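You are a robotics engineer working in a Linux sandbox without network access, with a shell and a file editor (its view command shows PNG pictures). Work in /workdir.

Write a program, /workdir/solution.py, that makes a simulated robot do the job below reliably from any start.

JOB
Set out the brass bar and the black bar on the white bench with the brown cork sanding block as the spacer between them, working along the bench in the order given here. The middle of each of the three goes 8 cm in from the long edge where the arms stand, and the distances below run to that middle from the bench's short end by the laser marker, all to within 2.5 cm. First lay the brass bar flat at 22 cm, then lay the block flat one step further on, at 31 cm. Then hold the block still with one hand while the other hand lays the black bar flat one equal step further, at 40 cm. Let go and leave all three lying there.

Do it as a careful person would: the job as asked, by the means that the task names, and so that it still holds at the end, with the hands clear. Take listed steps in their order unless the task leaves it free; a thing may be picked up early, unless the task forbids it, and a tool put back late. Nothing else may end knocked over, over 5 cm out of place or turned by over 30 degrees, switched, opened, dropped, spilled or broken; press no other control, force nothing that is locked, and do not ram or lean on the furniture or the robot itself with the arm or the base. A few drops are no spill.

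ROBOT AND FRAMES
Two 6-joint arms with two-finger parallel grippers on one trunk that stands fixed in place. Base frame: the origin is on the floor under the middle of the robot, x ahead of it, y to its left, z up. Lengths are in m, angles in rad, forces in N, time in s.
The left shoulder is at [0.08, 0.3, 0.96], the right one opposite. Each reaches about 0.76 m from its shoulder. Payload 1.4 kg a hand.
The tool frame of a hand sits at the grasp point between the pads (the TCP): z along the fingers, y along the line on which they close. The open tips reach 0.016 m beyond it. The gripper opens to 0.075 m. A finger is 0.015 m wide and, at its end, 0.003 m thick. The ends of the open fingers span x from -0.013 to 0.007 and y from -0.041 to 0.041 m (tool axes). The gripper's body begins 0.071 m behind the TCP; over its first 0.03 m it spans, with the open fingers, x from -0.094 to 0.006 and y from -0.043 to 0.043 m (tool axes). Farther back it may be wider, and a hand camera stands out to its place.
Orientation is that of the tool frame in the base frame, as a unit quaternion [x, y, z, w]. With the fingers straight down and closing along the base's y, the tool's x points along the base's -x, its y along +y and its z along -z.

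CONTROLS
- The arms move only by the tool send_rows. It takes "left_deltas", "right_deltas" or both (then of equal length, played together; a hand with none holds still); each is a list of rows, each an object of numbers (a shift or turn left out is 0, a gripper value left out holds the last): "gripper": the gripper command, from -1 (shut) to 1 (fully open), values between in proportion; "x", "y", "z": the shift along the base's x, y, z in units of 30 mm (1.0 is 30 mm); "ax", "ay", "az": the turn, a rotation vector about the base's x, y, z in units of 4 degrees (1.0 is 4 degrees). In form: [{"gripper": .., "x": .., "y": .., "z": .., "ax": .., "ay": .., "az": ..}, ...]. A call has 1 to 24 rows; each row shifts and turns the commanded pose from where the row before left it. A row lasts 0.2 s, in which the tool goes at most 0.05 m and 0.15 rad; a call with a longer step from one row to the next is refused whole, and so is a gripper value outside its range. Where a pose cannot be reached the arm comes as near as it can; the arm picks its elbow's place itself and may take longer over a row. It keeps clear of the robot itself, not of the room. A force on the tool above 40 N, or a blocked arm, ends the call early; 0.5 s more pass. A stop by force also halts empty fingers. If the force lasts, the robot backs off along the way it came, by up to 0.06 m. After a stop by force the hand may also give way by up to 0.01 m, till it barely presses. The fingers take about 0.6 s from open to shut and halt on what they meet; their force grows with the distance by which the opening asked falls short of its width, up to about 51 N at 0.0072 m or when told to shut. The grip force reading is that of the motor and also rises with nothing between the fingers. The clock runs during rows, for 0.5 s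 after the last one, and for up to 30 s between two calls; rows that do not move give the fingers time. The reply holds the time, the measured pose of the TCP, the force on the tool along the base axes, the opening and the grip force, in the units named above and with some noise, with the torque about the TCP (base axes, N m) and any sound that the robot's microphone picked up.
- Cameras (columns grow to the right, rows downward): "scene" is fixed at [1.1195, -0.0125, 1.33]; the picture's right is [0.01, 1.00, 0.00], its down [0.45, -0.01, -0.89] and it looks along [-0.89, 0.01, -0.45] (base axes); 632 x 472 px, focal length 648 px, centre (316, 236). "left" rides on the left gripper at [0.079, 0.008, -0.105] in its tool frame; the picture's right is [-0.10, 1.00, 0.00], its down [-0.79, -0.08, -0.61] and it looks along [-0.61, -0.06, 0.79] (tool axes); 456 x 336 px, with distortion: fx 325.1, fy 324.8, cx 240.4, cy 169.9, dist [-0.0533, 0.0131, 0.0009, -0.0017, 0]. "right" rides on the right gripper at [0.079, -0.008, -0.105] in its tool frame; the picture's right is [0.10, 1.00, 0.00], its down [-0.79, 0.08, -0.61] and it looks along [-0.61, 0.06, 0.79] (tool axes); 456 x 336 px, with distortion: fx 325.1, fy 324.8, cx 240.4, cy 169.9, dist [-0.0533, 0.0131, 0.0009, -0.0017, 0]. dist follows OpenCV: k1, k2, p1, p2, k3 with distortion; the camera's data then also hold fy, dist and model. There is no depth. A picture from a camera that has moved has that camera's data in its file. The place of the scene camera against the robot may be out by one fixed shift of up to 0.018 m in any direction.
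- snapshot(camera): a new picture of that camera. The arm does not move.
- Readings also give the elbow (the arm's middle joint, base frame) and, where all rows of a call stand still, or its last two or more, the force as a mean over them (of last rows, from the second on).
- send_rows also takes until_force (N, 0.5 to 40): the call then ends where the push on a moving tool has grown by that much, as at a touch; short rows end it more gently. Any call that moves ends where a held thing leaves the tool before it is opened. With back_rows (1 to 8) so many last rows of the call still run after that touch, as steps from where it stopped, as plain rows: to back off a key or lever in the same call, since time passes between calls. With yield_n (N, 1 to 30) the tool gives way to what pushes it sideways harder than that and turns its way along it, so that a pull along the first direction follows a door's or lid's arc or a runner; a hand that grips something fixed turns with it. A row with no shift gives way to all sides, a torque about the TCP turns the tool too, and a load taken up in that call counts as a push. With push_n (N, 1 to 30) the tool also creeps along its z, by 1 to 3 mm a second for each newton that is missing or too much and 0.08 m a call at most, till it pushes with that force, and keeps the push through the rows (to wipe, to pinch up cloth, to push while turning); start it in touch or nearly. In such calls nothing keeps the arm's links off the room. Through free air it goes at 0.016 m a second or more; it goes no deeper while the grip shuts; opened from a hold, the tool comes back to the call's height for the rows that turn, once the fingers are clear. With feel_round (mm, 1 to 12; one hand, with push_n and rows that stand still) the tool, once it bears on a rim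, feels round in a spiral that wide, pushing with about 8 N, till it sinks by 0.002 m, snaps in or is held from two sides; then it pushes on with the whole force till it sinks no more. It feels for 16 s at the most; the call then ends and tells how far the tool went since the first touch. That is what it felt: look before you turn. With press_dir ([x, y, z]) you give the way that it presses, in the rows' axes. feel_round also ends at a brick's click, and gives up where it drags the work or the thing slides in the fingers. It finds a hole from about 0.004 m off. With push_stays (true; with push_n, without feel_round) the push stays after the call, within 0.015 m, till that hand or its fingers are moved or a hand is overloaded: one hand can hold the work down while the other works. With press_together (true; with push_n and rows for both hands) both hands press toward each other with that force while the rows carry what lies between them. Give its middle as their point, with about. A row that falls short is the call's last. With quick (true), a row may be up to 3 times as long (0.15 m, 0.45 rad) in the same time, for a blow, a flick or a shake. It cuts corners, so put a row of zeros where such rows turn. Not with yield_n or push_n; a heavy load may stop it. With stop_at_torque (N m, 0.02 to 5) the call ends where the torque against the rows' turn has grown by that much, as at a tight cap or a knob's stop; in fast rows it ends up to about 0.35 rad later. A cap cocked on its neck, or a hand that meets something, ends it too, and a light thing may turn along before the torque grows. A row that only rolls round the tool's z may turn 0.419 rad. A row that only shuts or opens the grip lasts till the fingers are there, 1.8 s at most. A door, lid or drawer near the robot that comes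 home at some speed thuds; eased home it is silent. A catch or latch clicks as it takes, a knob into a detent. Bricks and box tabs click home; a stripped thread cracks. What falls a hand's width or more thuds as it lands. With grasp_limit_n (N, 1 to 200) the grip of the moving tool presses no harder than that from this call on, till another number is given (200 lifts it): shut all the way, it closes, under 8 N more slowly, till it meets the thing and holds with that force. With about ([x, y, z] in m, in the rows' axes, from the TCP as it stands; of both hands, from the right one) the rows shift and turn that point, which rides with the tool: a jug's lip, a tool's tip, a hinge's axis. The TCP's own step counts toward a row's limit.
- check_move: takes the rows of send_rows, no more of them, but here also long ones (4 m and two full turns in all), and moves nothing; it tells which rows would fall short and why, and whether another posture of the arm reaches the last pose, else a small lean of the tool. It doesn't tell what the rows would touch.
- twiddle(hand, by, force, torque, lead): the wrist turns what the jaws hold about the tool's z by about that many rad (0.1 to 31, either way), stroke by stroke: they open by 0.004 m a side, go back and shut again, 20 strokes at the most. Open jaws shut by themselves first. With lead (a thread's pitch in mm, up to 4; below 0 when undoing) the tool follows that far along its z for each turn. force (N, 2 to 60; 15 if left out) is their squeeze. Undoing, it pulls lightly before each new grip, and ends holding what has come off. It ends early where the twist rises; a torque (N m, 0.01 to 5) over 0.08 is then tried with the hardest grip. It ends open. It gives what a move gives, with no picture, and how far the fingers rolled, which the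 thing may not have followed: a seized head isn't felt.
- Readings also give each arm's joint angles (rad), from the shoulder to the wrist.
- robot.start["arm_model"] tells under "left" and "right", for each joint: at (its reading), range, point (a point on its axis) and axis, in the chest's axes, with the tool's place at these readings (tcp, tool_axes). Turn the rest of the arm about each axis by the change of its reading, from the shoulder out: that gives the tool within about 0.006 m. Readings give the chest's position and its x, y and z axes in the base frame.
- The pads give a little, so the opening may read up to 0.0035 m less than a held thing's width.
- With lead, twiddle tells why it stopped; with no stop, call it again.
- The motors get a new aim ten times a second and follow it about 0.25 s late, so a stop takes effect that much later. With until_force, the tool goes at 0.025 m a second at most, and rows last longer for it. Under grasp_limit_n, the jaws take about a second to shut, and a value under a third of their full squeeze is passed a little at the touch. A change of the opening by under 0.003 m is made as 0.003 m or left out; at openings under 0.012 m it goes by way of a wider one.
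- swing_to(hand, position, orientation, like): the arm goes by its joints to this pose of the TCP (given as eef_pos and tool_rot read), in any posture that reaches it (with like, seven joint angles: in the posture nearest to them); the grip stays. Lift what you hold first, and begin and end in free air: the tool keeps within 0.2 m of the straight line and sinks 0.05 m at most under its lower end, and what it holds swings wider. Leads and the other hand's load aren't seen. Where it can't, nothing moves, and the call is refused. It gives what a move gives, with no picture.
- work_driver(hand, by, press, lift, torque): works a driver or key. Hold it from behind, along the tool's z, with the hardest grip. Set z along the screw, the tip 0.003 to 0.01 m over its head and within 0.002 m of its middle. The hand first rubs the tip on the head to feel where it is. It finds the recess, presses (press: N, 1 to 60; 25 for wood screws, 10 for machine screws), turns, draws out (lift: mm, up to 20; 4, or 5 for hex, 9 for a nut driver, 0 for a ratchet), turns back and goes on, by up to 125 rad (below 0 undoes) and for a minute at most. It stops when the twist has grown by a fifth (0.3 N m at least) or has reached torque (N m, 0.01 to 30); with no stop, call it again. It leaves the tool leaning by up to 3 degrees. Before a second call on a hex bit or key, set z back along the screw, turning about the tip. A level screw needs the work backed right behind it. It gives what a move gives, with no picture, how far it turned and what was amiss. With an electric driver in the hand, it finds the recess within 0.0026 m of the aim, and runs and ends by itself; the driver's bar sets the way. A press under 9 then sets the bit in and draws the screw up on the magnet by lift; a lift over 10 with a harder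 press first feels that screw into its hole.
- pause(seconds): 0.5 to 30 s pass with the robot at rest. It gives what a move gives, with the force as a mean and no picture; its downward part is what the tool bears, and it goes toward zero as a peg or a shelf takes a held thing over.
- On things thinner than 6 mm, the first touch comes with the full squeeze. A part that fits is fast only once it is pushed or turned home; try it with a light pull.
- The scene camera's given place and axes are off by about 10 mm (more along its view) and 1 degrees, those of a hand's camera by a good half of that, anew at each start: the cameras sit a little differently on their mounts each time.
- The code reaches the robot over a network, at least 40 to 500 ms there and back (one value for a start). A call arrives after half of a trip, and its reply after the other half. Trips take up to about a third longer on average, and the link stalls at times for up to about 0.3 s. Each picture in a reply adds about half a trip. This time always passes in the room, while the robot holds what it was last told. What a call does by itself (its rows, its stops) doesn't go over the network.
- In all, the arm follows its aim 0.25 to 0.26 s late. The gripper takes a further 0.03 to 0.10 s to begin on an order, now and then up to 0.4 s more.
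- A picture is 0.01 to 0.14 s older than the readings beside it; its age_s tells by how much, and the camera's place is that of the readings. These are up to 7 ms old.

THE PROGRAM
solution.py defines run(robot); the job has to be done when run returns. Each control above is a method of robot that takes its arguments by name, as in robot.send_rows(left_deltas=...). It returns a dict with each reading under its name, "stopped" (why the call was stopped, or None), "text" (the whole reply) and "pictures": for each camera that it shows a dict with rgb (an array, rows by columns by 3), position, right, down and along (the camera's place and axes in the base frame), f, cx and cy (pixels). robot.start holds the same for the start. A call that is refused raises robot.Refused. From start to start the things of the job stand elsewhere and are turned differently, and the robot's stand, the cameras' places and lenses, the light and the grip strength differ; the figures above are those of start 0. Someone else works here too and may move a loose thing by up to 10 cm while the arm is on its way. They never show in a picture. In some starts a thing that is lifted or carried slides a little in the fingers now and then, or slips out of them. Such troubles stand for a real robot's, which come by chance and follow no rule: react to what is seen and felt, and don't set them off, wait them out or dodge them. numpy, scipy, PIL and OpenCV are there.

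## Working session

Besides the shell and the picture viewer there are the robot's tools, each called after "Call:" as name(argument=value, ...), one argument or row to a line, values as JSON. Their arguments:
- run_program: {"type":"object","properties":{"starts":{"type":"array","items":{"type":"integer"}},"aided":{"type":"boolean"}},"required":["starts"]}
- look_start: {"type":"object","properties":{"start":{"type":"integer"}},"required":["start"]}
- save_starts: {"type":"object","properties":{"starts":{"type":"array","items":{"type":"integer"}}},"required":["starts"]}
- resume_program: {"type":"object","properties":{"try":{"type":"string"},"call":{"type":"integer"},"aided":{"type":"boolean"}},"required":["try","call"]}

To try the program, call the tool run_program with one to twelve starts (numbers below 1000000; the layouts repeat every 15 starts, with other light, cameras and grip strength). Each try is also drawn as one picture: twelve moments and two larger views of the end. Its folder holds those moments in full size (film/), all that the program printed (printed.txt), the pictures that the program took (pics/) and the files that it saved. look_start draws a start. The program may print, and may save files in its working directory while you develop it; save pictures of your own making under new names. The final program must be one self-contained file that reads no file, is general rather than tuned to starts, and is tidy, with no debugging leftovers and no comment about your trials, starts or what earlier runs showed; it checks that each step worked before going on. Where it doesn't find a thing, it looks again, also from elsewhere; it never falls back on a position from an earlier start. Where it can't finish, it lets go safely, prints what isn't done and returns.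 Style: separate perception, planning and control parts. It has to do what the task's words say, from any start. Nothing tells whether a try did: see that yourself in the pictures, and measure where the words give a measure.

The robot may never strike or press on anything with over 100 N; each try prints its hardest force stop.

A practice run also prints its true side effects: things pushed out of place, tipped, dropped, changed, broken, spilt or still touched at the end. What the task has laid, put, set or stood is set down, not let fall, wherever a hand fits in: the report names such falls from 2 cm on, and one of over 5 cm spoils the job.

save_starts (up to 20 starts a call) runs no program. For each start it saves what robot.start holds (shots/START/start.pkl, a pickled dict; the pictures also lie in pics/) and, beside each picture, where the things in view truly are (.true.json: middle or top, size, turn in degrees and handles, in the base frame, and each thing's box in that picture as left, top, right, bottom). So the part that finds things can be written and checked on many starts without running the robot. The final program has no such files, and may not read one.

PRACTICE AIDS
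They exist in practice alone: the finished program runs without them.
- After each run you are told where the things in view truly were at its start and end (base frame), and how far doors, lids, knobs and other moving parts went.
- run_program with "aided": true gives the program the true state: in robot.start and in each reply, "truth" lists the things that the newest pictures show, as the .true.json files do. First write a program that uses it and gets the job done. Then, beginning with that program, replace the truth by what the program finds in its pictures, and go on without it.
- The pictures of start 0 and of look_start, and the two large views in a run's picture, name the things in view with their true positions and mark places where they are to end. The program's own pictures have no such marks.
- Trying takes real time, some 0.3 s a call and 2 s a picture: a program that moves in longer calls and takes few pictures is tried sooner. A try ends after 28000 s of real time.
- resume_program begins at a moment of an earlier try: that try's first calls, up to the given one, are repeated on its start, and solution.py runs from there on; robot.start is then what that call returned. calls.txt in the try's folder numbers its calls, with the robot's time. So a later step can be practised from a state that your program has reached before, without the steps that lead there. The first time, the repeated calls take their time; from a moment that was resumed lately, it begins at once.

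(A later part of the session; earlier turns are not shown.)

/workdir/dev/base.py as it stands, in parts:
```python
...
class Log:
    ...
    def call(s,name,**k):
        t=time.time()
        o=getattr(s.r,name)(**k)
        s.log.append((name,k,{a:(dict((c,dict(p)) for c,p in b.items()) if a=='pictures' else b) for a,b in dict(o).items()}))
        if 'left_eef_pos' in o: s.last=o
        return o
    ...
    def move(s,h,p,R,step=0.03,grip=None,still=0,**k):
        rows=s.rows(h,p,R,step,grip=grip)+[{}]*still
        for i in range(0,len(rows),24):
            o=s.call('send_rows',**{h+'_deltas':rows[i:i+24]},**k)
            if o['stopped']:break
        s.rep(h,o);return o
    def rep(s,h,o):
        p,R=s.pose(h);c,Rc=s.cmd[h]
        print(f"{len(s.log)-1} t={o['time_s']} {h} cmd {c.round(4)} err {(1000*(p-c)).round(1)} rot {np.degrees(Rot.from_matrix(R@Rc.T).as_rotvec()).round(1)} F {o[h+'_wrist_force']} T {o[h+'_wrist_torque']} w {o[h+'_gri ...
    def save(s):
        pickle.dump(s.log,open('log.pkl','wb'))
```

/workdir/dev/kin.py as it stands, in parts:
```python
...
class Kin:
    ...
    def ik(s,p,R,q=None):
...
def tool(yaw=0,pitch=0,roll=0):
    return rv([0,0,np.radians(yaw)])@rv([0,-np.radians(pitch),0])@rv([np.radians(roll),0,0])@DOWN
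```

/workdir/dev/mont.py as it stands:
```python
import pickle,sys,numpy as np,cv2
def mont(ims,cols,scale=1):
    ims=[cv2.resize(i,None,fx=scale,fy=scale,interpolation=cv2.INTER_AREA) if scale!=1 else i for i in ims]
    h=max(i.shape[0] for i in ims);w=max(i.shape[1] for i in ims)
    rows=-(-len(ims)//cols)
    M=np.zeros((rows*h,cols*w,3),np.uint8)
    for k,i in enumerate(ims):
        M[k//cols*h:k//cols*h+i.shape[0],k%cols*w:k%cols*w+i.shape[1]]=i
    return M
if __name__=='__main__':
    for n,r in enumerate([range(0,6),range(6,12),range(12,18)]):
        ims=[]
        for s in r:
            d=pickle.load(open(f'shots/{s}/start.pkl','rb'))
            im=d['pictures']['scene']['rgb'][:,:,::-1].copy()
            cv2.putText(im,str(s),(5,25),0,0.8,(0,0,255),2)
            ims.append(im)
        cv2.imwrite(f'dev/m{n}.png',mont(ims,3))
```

View /workdir/runs/004_start5/film.png

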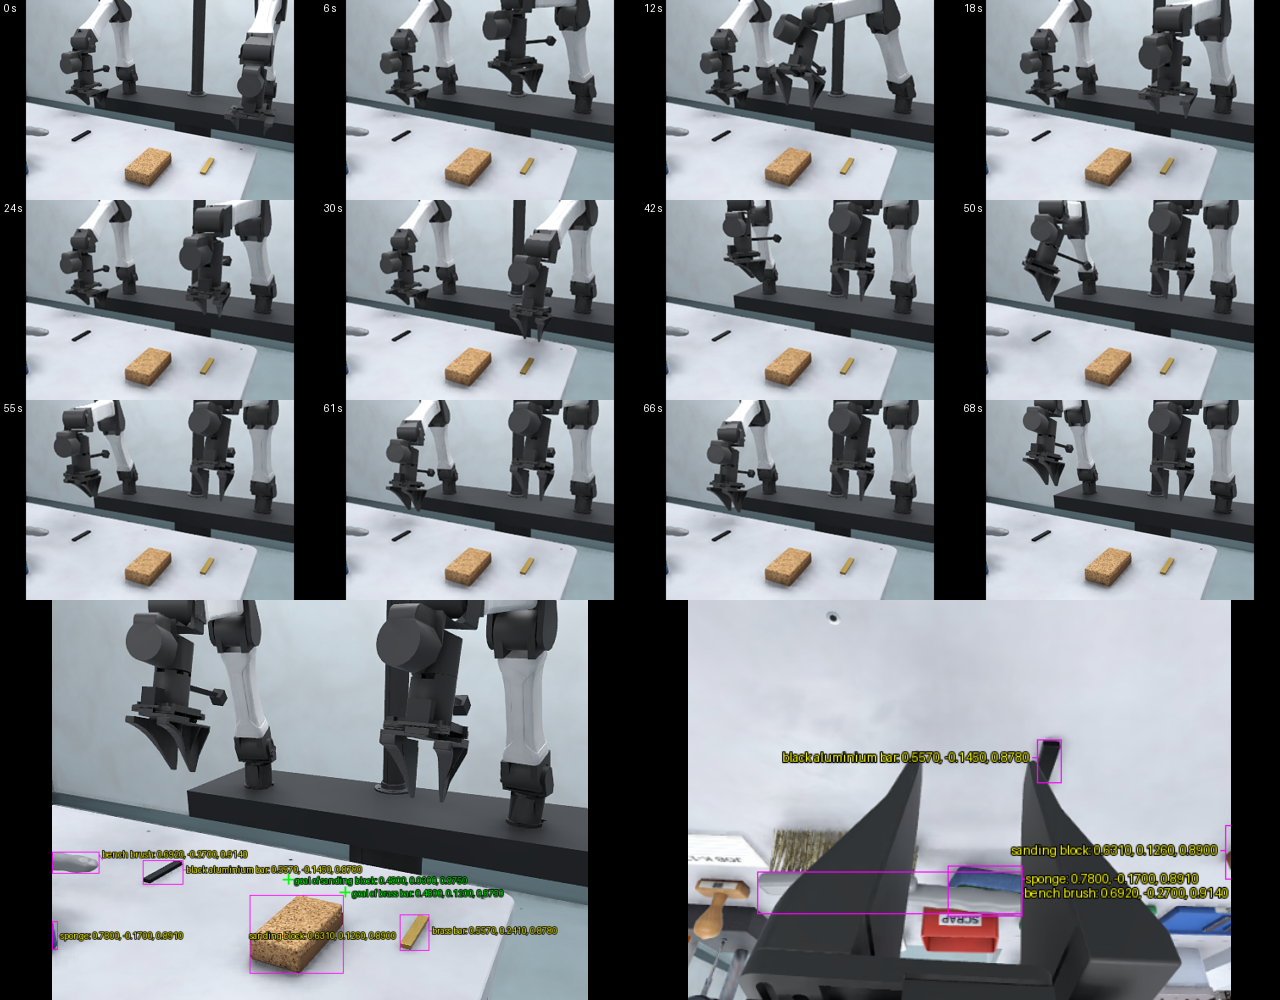

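```bash
cd /workdir; cat > dev/e2.py <<'E'
def run(robot):
    L=Log(robot)
    T={t['name']:t for t in robot.start['truth']}
    print(robot.start['truth'])
    b=T['bench brush']['centre'];xe=b[0]-0.292;ye=b[1]+0.61
    br=T['brass bar']['centre'];bl=T['sanding block']['centre'];bk=T['black aluminium bar']['centre']
    P={'left':[(xe-0.02,ye-0.08,1.0,0,0),(xe-0.05,ye-0.15,1.0,0,0),(xe-0.05,ye-0.15,1.0,30,0),(xe-0.05,ye-0.15,1.0,-30,0),(xe-0.05,ye-0.1,0.97,0,-10),(xe,ye-0.1,1.05,0,15),(xe-0.03,ye-0.25,1.02,25,10),(xe+0.02,ye-0.2,1.0,0,20),
               (br[0]-0.06,br[1],0.96,0,20),(br[0]-0.03,br[1],0.94,0,30),(bl[0]-0.08,bl[1],0.97,0,25),(bl[0]-0.05,bl[1],0.945,0,35),(xe+0.02,ye-0.31,0.96,0,20),(xe-0.05,ye-0.1,1.0,0,5)],
       'right':[(xe-0.04,-0.2,1.0,0,0),(xe-0.05,-0.1,1.0,0,5),(xe-0.05,-0.1,1.0,30,5),(xe-0.05,-0.1,1.0,-25,5),(xe,-0.05,1.02,30,20),(xe-0.05,-0.15,0.97,20,-5),(bk[0]-0.07,bk[1],0.96,0,20),(bk[0]-0.03,bk[1],0.93,0,30),(xe+0.03,ye-0.4,0.96,0,15),(xe-0.05,-0.25,1.0,0,5)]}
    try:
        for h in('left','right'):
            K=Kin(robot.start['arm_model'][h])
            p,R=L.cmd[h]
            L.move(h,[p[0],p[1],1.0],tool(0,0))
            for x,y,z,yaw,pitch in P[h]:
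                while True:
                    q,e=K.ik(np.array([x,y,z]),tool(yaw,pitch))
                    if e<1e-3 and q[3]<1.48 and q[2]>0.4:break
                    pitch+=2
                    if pitch>50:break
                if pitch>50:continue
                L.move(h,[x,y,z],tool(yaw,pitch),still=1)
                L.call('snapshot',camera=h)
            for g in (0,-0.6,1):
                o=L.call('send_rows',**{h+'_deltas':[{'gripper':g}]});L.rep(h,o)
                if g<1:L.call('snapshot',camera=h)
        L.call('snapshot',camera='scene')
    finally:
        L.save()
E
cat dev/kin.py dev/base.py dev/e2.py > solution.py
```

```text
(no output)
```

Call:
run_program(
  starts=[1,6,10,13],
  aided=true,
)

```text
start 1: the program ran to its end; ended at 59 s after 61 calls; force stops 0; side effects: none; picture: runs/005_start1/film.png
truly, at the start (base frame, m): brass bar middle [0.562, 0.239, 0.878], turned -90.0 degrees; sanding block middle [0.578, 0.126, 0.89], turned 0.0 degrees; black aluminium bar middle [0.531, -0.077, 0.878], turned -90.0 degrees; bench brush middle [0.642, -0.27, 0.914], turned -87.0 degrees; index card middle [0.68, -0.51, 0.876], turned -88.0 degrees; sponge middle [0.73, -0.17, 0.891]
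truly, at the end (base frame, m): brass bar middle [0.562, 0.239, 0.878], turned -90.0 degrees; sanding block middle [0.578, 0.126, 0.89], turned 0.0 degrees; black aluminium bar middle [0.531, -0.077, 0.878], turned -90.0 degrees; bench brush middle [0.642, -0.27, 0.914], turned -87.0 degrees; sponge middle [0.73, -0.17, 0.891]
, -0.04, 0.02] w 0.038 g 0.1 stop None pics []
32 t=31.4 left cmd [0.3  0.24 1.  ] err [ 0.6 -0.4  0.1] rot [ 0.2 -0.   0.2] F [2.4, -0.8, 0.1] T [0.03, -0.02, -0.03] w 0.015 g 0.1 stop None pics []
34 t=32.8 left cmd [0.3  0.24 1.  ] err [ 0.1 -0.9  0.1] rot [0.  0.1 0. ] F [1.0, -1.0, 0.3] T [-0.01, 0.02, -0.01] w 0.075 g 0.0 stop None pics []
35 t=34.2 right cmd [ 0.3069 -0.3008  1.    ] err [ 0.9 -0.5 -2.9] rot [0.  0.3 0.1] F [-1.4, 1.0, -1.4] T [0.02, -0.06, -0.02] w 0.075 g 0.1 stop None pics []
36 t=35.8 right cmd [ 0.31 -0.2   1.  ] err [-2.1  2.6  1.3] rot [ 0.3 -0.3  0.3] F [-2.3, -1.0, -1.8] T [0.07, -0.06, 0.02] w 0.075 g 0.1 stop None pics []
38 t=37.5 right cmd [ 0.3 -0.1  1. ] err [-5.1 -1.   0.6] rot [0.1 0.4 0.5] F [-1.1, -2.4, -0.8] T [0.01, 0.07, 0.03] w 0.075 g 0.1 stop None pics []
40 t=39.6 right cmd [ 0.3 -0.1  1. ] err [-1.8 -1.2  0.6] rot [-0.2 -0.  -0.7] F [-1.0, -3.0, -1.9] T [-0.03, 0.02, -0.04] w 0.075 g 0.0 stop None pics []
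42 t=42.5 right cmd [ 0.3 -0.1  1. ] err [ 1.5  3.1 -1.6] rot [0.2 0.3 0.6] F [3.1, 2.2, 1.2] T [0.02, 0.03, 0.06] w 0.075 g 0.1 stop None pics []
44 t=45.5 right cmd [ 0.35 -0.05  1.02] err [-0.5 -2.9  2.6] rot [-0.2  0.2 -0.5] F [-0.1, -0.6, 0.9] T [-0.07, 0.03, -0.08] w 0.075 g 0.0 stop None pics []
46 t=47.4 right cmd [ 0.3  -0.15  0.97] err [1.6 1.4 0.4] rot [-0.2 -0.6 -0.3] F [1.1, 1.0, 1.8] T [-0.03, -0.06, -0.04] w 0.075 g 0.1 stop None pics []
48 t=49.8 right cmd [ 0.461 -0.077  0.96 ] err [-0.4 -1.   6.6] rot [ 0.3 -0.   0.2] F [4.4, 3.1, 2.6] T [-0.08, 0.07, 0.1] w 0.075 g 0.0 stop None pics []
50 t=51.1 right cmd [ 0.501 -0.077  0.93 ] err [-2.6  2.8 -4.3] rot [0.2 0.7 0.1] F [5.6, 3.3, 1.4] T [0.06, 0.1, 0.01] w 0.075 g 0.1 stop None pics []
52 t=53.0 right cmd [ 0.38 -0.06  0.96] err [ 2.6  1.5 -2. ] rot [-0.5  0.1  0.3] F [4.2, 3.2, -0.4] T [0.0, -0.06, 0.02] w 0.075 g 0.0 stop None pics []
54 t=55.4 right cmd [ 0.3  -0.25  1.  ] err [2.9 1.4 0.9] rot [-0.6 -0.4 -0.5] F [2.8, 0.7, 2.0] T [-0.02, -0.08, -0.07] w 0.075 g 0.0 stop None pics []
56 t=56.5 right cmd [ 0.3  -0.25  1.  ] err [2.8 1.4 0.7] rot [-0.6 -0.3 -0.4] F [2.9, 0.1, 1.6] T [-0.04, -0.04, 0.01] w 0.038 g 0.0 stop None pics []
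58 t=57.6 right cmd [ 0.3  -0.25  1.  ] err [2.  1.4 1.3] rot [-0.2 -0.3 -0.1] F [1.7, 1.3, 1.2] T [-0.03, -0.06, -0.03] w 0.015 g 0.1 stop None pics []
60 t=59.0 right cmd [ 0.3  -0.25  1.  ] err [1.9 1.4 1.3] rot [-0.2 -0.3 -0.1] F [2.0, 0.2, 1.1] T [-0.02, -0.04, -0.02] w 0.075 g 0.0 stop None pics []

start 6: the program ran to its end; ended at 65 s after 61 calls; force stops 0; side effects: none; picture: runs/005_start6/film.png
truly, at the start (base frame, m): brass bar middle [0.532, 0.225, 0.878], turned -90.0 degrees; white bench top top [0.65, -0.29, 0.875], turned -90.0 degrees; sanding block middle [0.557, 0.117, 0.89], turned 0.0 degrees; black aluminium bar middle [0.514, -0.213, 0.878], turned -90.0 degrees; bench brush middle [0.592, -0.27, 0.914], turned -87.0 degrees; index card middle [0.63, -0.51, 0.876], turned -88.0 degrees
truly, at the end (base frame, m): brass bar middle [0.532, 0.225, 0.878], turned -90.0 degrees; white bench top top [0.65, -0.29, 0.875], turned -90.0 degrees; sanding block middle [0.557, 0.117, 0.89], turned 0.0 degrees; black aluminium bar middle [0.553, -0.133, 0.878], turned -106.0 degrees; bench brush middle [0.592, -0.27, 0.914], turned -87.0 degrees
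2 t=33.4 left cmd [0.25 0.24 1.  ] err [-0.1 -1.1  0.6] rot [ 0.3 -0.5  0.4] F [1.3, -1.5, 0.6] T [0.02, -0.01, 0.01] w 0.0151 g 0.2 stop None pics []
34 t=34.9 left cmd [0.25 0.24 1.  ] err [-0.3 -1.4  0.6] rot [ 0.3 -0.5  0. ] F [0.4, -1.5, 0.1] T [0.04, -0.02, -0.01] w 0.0751 g 0.1 stop None pics []
35 t=36.0 right cmd [ 0.2367 -0.4631  1.    ] err [1.2 0.1 0.4] rot [ 0.1  0.3 -0.3] F [2.6, -2.6, 2.7] T [-0.02, 0.06, -0.02] w 0.0751 g 0.2 stop None pics []
36 t=38.6 right cmd [ 0.26 -0.2   1.  ] err [-3.9  1.4 -0.8] rot [0.3 0.3 0. ] F [0.2, -1.3, 0.6] T [0.06, 0.08, 0.04] w 0.0751 g 0.2 stop None pics []
38 t=40.5 right cmd [ 0.25 -0.1   1.  ] err [-3.6 -1.1 -0.8] rot [-0.   0.6  0.3] F [-1.9, -2.9, -1.9] T [0.01, 0.04, 0.03] w 0.0751 g 0.0 stop None pics []
40 t=42.9 right cmd [ 0.25 -0.1   1.  ] err [-1.4 -2.6  0.1] rot [-0.6 -0.  -0.3] F [-1.9, -2.2, -0.9] T [-0.02, 0.03, -0.02] w 0.0751 g 0.1 stop None pics []
42 t=46.0 right cmd [ 0.25 -0.1   1.  ] err [ 1.5  1.4 -1.1] rot [0.1 0.3 0.2] F [2.2, 2.0, 1.4] T [0.03, -0.01, 0.04] w 0.0751 g 0.1 stop None pics []
44 t=49.0 right cmd [ 0.3  -0.05  1.02] err [-1.8 -4.2 -0.5] rot [-0.4  0.  -0.7] F [-1.7, -2.4, -1.5] T [-0.07, 0.05, -0.03] w 0.0751 g 0.1 stop None pics []
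46 t=51.1 right cmd [ 0.25 -0.15  0.97] err [-0.1 -1.2  0. ] rot [-0.1 -0.1 -0.2] F [2.1, 1.8, -0.6] T [0.0, -0.03, -0.04] w 0.0751 g 0.1 stop None pics []
48 t=53.7 right cmd [ 0.444 -0.213  0.96 ] err [-5.7  0.2  0.3] rot [0.1 0.4 0.5] F [-4.0, -0.7, -1.1] T [-0.01, 0.06, 0.01] w 0.0751 g 0.1 stop None pics []
50 t=55.2 right cmd [ 0.484 -0.213  0.93 ] err [-0.2  1.7  6.2] rot [ 0.3 -0.3  0.3] F [-0.4, 0.4, 1.3] T [0.04, 0.01, -0.02] w 0.0751 g 0.1 stop None pics []
52 t=57.9 right cmd [ 0.33 -0.06  0.96] err [ 0.3 -4.6 -1.8] rot [-0.1 -0.1  0.2] F [-3.9, -3.0, -2.4] T [0.04, -0.01, 0.06] w 0.0751 g 0.0 stop None pics []
54 t=60.4 right cmd [ 0.25 -0.25  1.  ] err [ 2.9 -0.8  1.4] rot [-0.3 -0.4 -0.1] F [0.8, 1.2, -0.7] T [-0.08, -0.06, -0.04] w 0.0751 g 0.0 stop None pics []
56 t=61.7 right cmd [ 0.25 -0.25  1.  ] err [ 2.8 -0.8  1.4] rot [-0.2 -0.4 -0.2] F [1.8, 0.6, 1.0] T [-0.03, -0.03, -0.03] w 0.0381 g 0.1 stop None pics []
58 t=63.0 right cmd [ 0.25 -0.25  1.  ] err [ 2.8 -0.8  1.4] rot [ 0.  -0.3 -0.3] F [1.1, 1.9, 0.8] T [-0.06, -0.04, 0.0] w 0.0151 g 0.1 stop None pics []
60 t=64.5 right cmd [ 0.25 -0.25  1.  ] err [ 2.  -0.4  1.4] rot [-0.1 -0.3 -0.1] F [2.6, -0.1, 1.3] T [0.02, 0.02, -0.01] w 0.0751 g 0.0 stop None pics []

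start 10: the program ran to its end; ended at 58 s after 61 calls; force stops 0; side effects: none; picture: runs/005_start10/film.png
truly, at the start (base frame, m): brass bar middle [0.516, 0.292, 0.878], turned -90.0 degrees; sanding block middle [0.594, 0.184, 0.89], turned 0.0 degrees; black aluminium bar middle [0.541, -0.186, 0.878], turned -90.0 degrees; bench brush middle [0.642, -0.22, 0.914], turned -87.0 degrees
truly, at the end (base frame, m): brass bar middle [0.516, 0.292, 0.878], turned -90.0 degrees; sanding block middle [0.594, 0.184, 0.89], turned 0.0 degrees; black aluminium bar middle [0.541, -0.186, 0.878], turned -90.0 degrees; bench brush middle [0.642, -0.22, 0.914], turned -87.0 degrees
w 0.038 g 0.2 stop None pics []
32 t=30.3 left cmd [0.3  0.29 1.  ] err [-2.4 -0.8 -2.6] rot [0.3 0.8 0.2] F [0.5, -1.2, -1.1] T [0.01, -0.01, -0.01] w 0.015 g 0.0 stop None pics []
34 t=31.6 left cmd [0.3  0.29 1.  ] err [-2.5 -0.7 -2.1] rot [0.3 0.6 0.2] F [1.4, 0.6, -0.9] T [-0.02, -0.01, 0.02] w 0.075 g 0.0 stop None pics []
35 t=33.0 right cmd [ 0.3061 -0.3004  1.    ] err [-1.5 -0.9 -2.1] rot [0.3 0.8 0. ] F [-1.1, 1.7, -2.3] T [0.02, -0.07, -0.01] w 0.075 g 0.0 stop None pics []
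36 t=34.6 right cmd [ 0.31 -0.2   1.  ] err [-1.5 -1.1  0.6] rot [0.5 0.1 0.1] F [-3.3, -1.6, -2.1] T [0.07, 0.02, 0.08] w 0.075 g 0.1 stop None pics []
38 t=36.3 right cmd [ 0.3 -0.1  1. ] err [-3.2 -3.2 -1.3] rot [0.1 0.6 0.3] F [-2.8, -3.7, -2.4] T [0.03, 0.02, 0.01] w 0.075 g 0.0 stop None pics []
40 t=38.5 right cmd [ 0.3 -0.1  1. ] err [ 0.3 -2.7  0.2] rot [-0.1 -0.1 -0.4] F [-3.9, -3.0, -3.8] T [-0.05, -0.07, -0.05] w 0.075 g 0.1 stop None pics []
42 t=41.4 right cmd [ 0.3 -0.1  1. ] err [ 2.   2.4 -1.9] rot [0.1 0.4 0.3] F [3.7, 3.6, 1.8] T [0.01, 0.03, 0.04] w 0.075 g 0.1 stop None pics []
44 t=44.2 right cmd [ 0.35 -0.05  1.02] err [-2.1 -4.9  0.9] rot [-0.2  0.2 -0.6] F [-2.2, -2.4, -2.2] T [-0.08, -0.01, -0.03] w 0.075 g 0.1 stop None pics []
46 t=46.2 right cmd [ 0.3  -0.15  0.97] err [2.4 3.1 4.2] rot [ 0.2 -1.1  0.1] F [-0.8, 0.6, 0.7] T [-0.01, -0.03, -0.01] w 0.075 g 0.2 stop None pics []
48 t=48.3 right cmd [ 0.471 -0.186  0.96 ] err [-2.8  1.6  3.2] rot [0.1 0.1 0.5] F [-5.3, -1.3, -2.9] T [0.05, 0.0, 0.1] w 0.075 g 0.1 stop None pics []
50 t=49.6 right cmd [ 0.511 -0.186  0.93 ] err [-1.   3.2  6. ] rot [ 0.5 -0.3  0.3] F [3.9, 2.2, 1.8] T [-0.02, 0.08, 0.06] w 0.075 g 0.1 stop None pics []
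52 t=52.1 right cmd [ 0.38 -0.01  0.96] err [ 0.9 -2.2  1.8] rot [-0.  -0.6  0.1] F [-4.5, -5.3, -2.4] T [0.02, -0.05, 0.04] w 0.075 g 0.1 stop None pics []
54 t=54.8 right cmd [ 0.3  -0.25  1.  ] err [ 4.1 -0.7 -3.5] rot [-0.4 -0.5 -0.4] F [3.5, 1.3, 1.8] T [-0.03, -0.06, -0.03] w 0.075 g 0.1 stop None pics []
56 t=55.8 right cmd [ 0.3  -0.25  1.  ] err [ 3.8 -0.6 -3.7] rot [-0.3 -0.4 -0. ] F [2.9, 0.7, 0.5] T [-0.04, -0.01, -0.08] w 0.038 g 0.0 stop None pics []
58 t=56.9 right cmd [ 0.3  -0.25  1.  ] err [ 3.8 -1.  -3.8] rot [-0.3 -0.4 -0.1] F [1.0, 0.5, 0.7] T [-0.06, -0.05, -0.03] w 0.015 g 0.2 stop None pics []
60 t=58.2 right cmd [ 0.3  -0.25  1.  ] err [ 3.6 -1.  -4. ] rot [-0.3 -0.3 -0.1] F [1.7, 0.2, 0.7] T [-0.05, -0.07, 0.0] w 0.075 g 0.0 stop None pics []

start 13: the program ran to its end; ended at 60 s after 61 calls; force stops 0; side effects: none; picture: runs/005_start13/film.png
truly, at the start (base frame, m): brass bar middle [0.414, 0.248, 0.878], turned -90.0 degrees; sanding block middle [0.439, 0.123, 0.89], turned 0.0 degrees; black aluminium bar middle [0.407, -0.142, 0.878], turned -90.0 degrees; bench brush middle [0.592, -0.27, 0.914], turned -87.0 degrees; index card middle [0.63, -0.51, 0.876], turned -88.0 degrees
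truly, at the end (base frame, m): brass bar middle [0.414, 0.248, 0.878], turned -90.0 degrees; sanding block middle [0.439, 0.123, 0.89], turned 0.0 degrees; black aluminium bar middle [0.407, -0.142, 0.878], turned -90.0 degrees; bench brush middle [0.592, -0.27, 0.914], turned -87.0 degrees
 g 0.1 stop None pics []
32 t=31.0 left cmd [0.25 0.24 1.  ] err [ 1.7 -5.2  0.2] rot [ 0.2 -0.4  0.1] F [2.1, -1.6, 1.1] T [0.04, -0.04, 0.08] w 0.015 g 0.1 stop None pics []
34 t=32.4 left cmd [0.25 0.24 1.  ] err [ 1.2 -5.5 -0.3] rot [ 0.1 -0.2  0.2] F [2.1, -1.0, -0.1] T [0.0, 0.0, 0.03] w 0.075 g 0.1 stop None pics []
35 t=33.4 right cmd [ 0.2368 -0.4595  1.    ] err [ 1.  -0.3 -0.7] rot [ 0.5  0.1 -0.2] F [3.7, -4.8, 3.1] T [0.08, 0.02, 0.08] w 0.075 g 0.0 stop None pics []
36 t=36.0 right cmd [ 0.26 -0.2   1.  ] err [-0.2 -1.8  2. ] rot [0.6 0.2 0.2] F [-4.0, -2.8, -2.9] T [0.08, 0.01, 0.04] w 0.075 g 0.1 stop None pics []
38 t=37.8 right cmd [ 0.25 -0.1   1.  ] err [-2.4 -2.2  0.6] rot [0.2 0.5 0.2] F [-2.5, -3.1, -2.6] T [0.04, 0.02, 0.05] w 0.075 g 0.1 stop None pics []
40 t=40.0 right cmd [ 0.25 -0.1   1.  ] err [ 0.  -2.9  0.4] rot [-0.2 -0.  -0.5] F [2.0, 0.8, 1.7] T [-0.08, -0.01, -0.07] w 0.075 g 0.1 stop None pics []
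42 t=42.9 right cmd [ 0.25 -0.1   1.  ] err [ 1.5  2.1 -0.3] rot [0.4 0.1 0.9] F [3.0, 3.1, 1.8] T [0.02, -0.03, 0.02] w 0.075 g 0.0 stop None pics []
44 t=45.9 right cmd [ 0.3  -0.05  1.02] err [-1.2 -3.1 -0.7] rot [-0.4  0.  -0.5] F [-2.3, -2.3, -1.9] T [-0.02, 0.02, -0.04] w 0.075 g 0.0 stop None pics []
46 t=47.9 right cmd [ 0.25 -0.15  0.97] err [ 1.   1.6 -3.2] rot [-0.4 -0.1  0.1] F [2.4, 2.7, 1.0] T [-0.08, -0.07, -0.05] w 0.075 g 0.0 stop None pics []
48 t=50.1 right cmd [ 0.337 -0.142  0.96 ] err [ 0.3  2.7 -1.3] rot [0.  0.7 0.5] F [5.5, 4.1, 2.3] T [-0.01, 0.07, 0.0] w 0.075 g 0.0 stop None pics []
50 t=51.5 right cmd [ 0.377 -0.142  0.93 ] err [0.7 2.2 1.2] rot [ 0.7 -0.1  0.3] F [1.5, 1.2, 1.8] T [0.03, 0.04, -0.02] w 0.075 g 0.1 stop None pics []
52 t=53.2 right cmd [ 0.33 -0.06  0.96] err [-0.5 -2.7  0.6] rot [-0.2 -0.6  0.3] F [-3.7, -3.7, -2.3] T [0.01, -0.08, 0.03] w 0.075 g 0.0 stop None pics []
54 t=55.6 right cmd [ 0.25 -0.25  1.  ] err [-1.6 -0.8 -0.2] rot [-0.1 -0.4 -0.2] F [-0.8, 1.6, 0.1] T [-0.05, -0.06, -0.07] w 0.075 g 0.0 stop None pics []
56 t=56.8 right cmd [ 0.25 -0.25  1.  ] err [-2.  -1.2 -0.2] rot [-0.1 -0.3 -0.2] F [0.7, 1.5, 0.9] T [-0.02, -0.02, 0.02] w 0.0381 g 0.1 stop None pics []
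58 t=58.0 right cmd [ 0.25 -0.25  1.  ] err [-2.1 -1.5 -0.2] rot [-0.2 -0.2 -0. ] F [0.1, 0.7, 1.2] T [0.0, -0.02, -0.06] w 0.015 g 0.0 stop None pics []
60 t=59.4 right cmd [ 0.25 -0.25  1.  ] err [-2.3 -1.7 -0.2] rot [-0.2 -0.  -0. ] F [-1.0, 0.5, -0.2] T [-0.04, -0.02, 0.0] w 0.0744 g 0.0 stop None pics []
```

```bash
cd /workdir; cat > dev/showlog.py <<'E'
import sys;sys.path.insert(0,'dev')
from mont import *
def shots(run):
    L=pickle.load(open(f'runs/{run}/log.pkl','rb'));out=[];last=None
    for i,(n,k,o) in enumerate(L):
        if 'left_eef_pos' in o:last=o
        for c,p in o.get('pictures',{}).items(): out.append((i,c,p,last,o.get('truth')))
    return out
if __name__=='__main__':
    ims=[]
    for i,c,p,l,t in shots(sys.argv[1]):
        if c in sys.argv[2] and i>0:
            im=p['rgb'][:,:,::-1].copy();cv2.putText(im,f'{i}{c}',(5,25),0,0.8,(0,0,255),2);ims.append(im)
    cv2.imwrite('dev/v.png',mont(ims,int(sys.argv[3]) if len(sys.argv)>3 else 4,float(sys.argv[4]) if len(sys.argv)>4 else 1))
E
python3 dev/showlog.py 005_start1 left 4; cp dev/v.png dev/v1.png; python3 dev/showlog.py 005_start10 right 4
```

```text
(no output)
```

View /workdir/dev/v1.png

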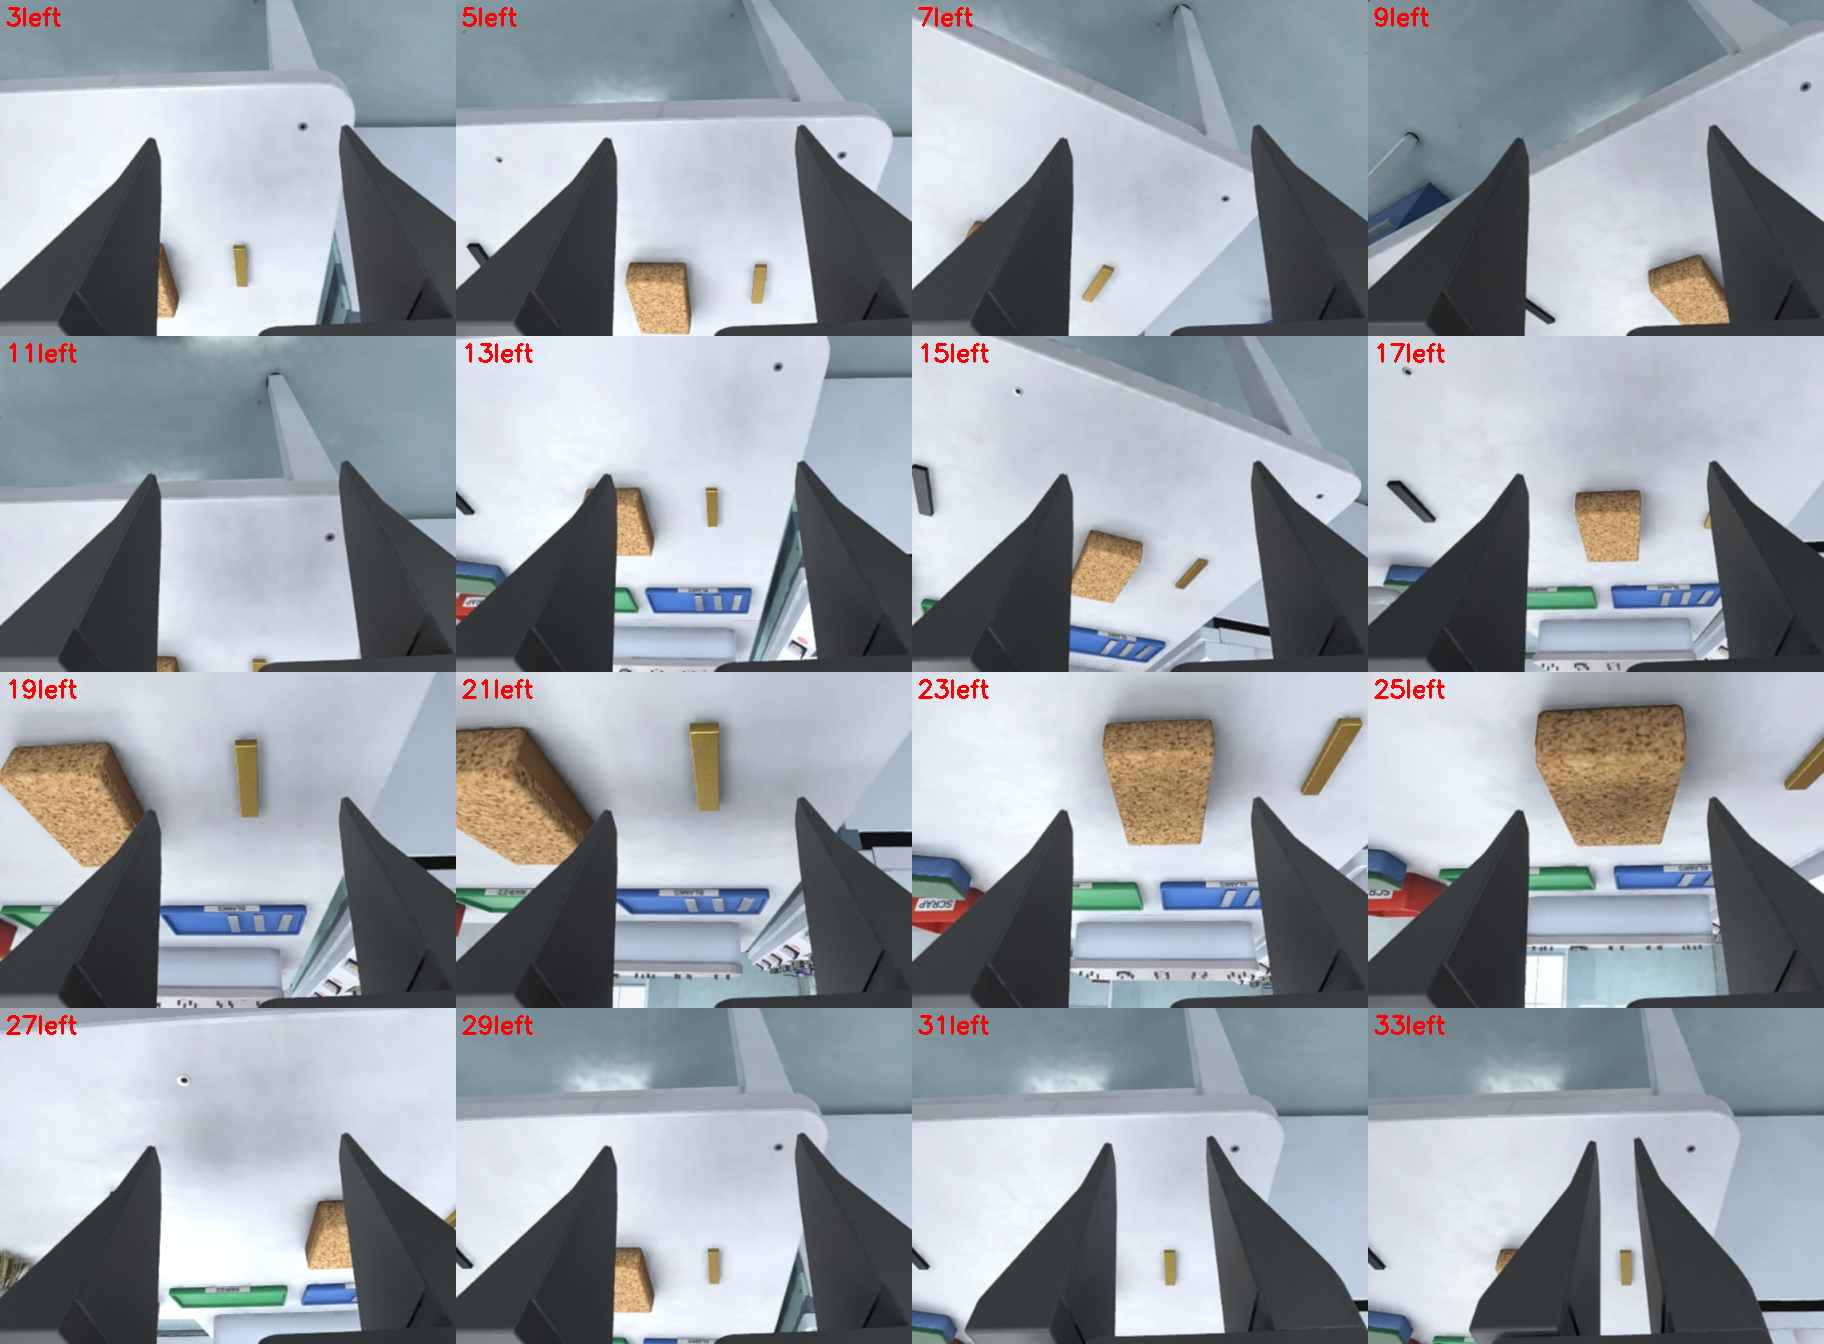

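View /workdir/dev/v.png

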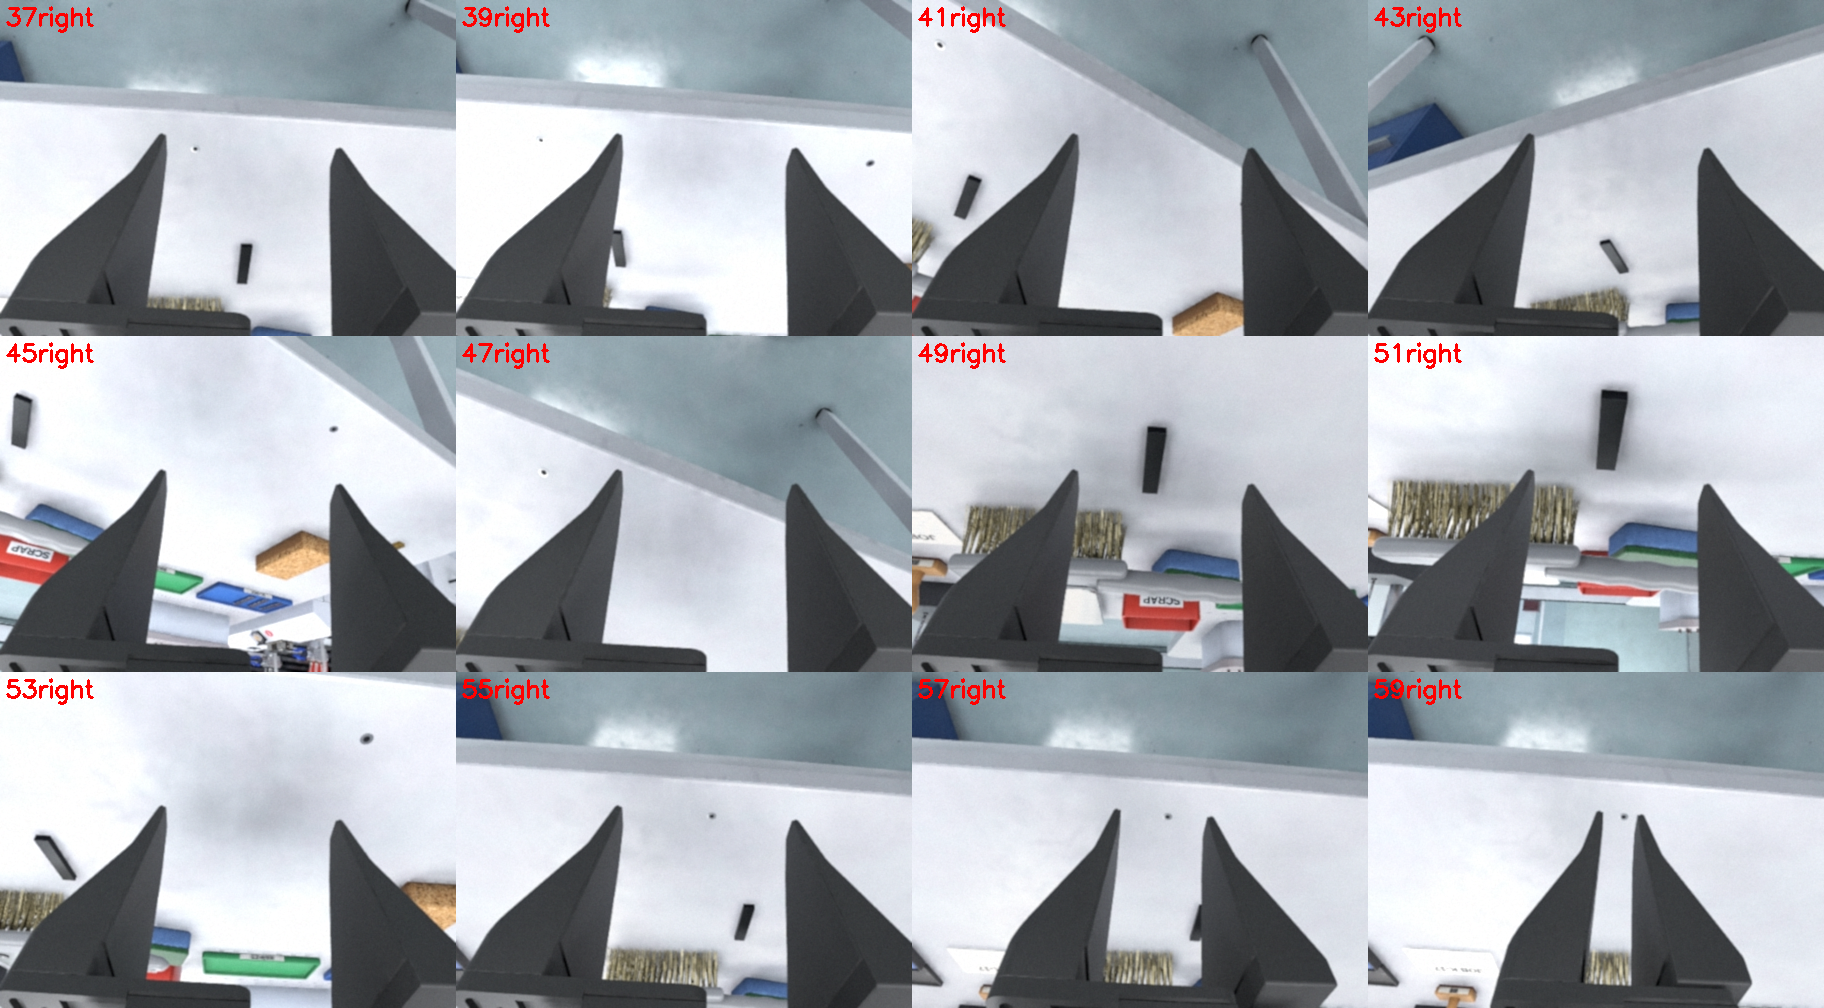

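```bash
cd /workdir; cat > dev/t2.py <<'E'
import sys;sys.path.insert(0,'dev')
from showlog import *
import json
S={i:p['rgb'] for i,c,p,l,t in shots('005_start1')}
S2={i:p['rgb'] for i,c,p,l,t in shots('005_start10')}
ims=[S[25][20:180,150:310],S[21][20:180,170:330],S[3][40:200,230:390],S2[51][20:180,170:330],S[13][0:160,270:430]]
ims=[cv2.resize(i[:,:,::-1],None,fx=2,fy=2,interpolation=cv2.INTER_NEAREST) for i in ims]
for s in [2,3,6,11,13,10,7,8,0,12]:
    d=pickle.load(open(f'shots/{s}/start.pkl','rb'));t=json.load(open(f'shots/{s}/pics/000_scene.true.json'))
    nm='black aluminium bar' if s in(7,8) else 'brass bar'
    b=[x for x in t['things'] if x['name']==nm][0]['box'];cx,cy=(b[0]+b[2])//2,(b[1]+b[3])//2
    ims.append(cv2.resize(d['pictures']['scene']['rgb'][max(0,cy-40):cy+40,cx-40:cx+40,::-1],None,fx=4,fy=4,interpolation=cv2.INTER_NEAREST))
cv2.imwrite('dev/v.png',mont(ims,5))
E
python3 dev/t2.py
```

```text
(no output)
```

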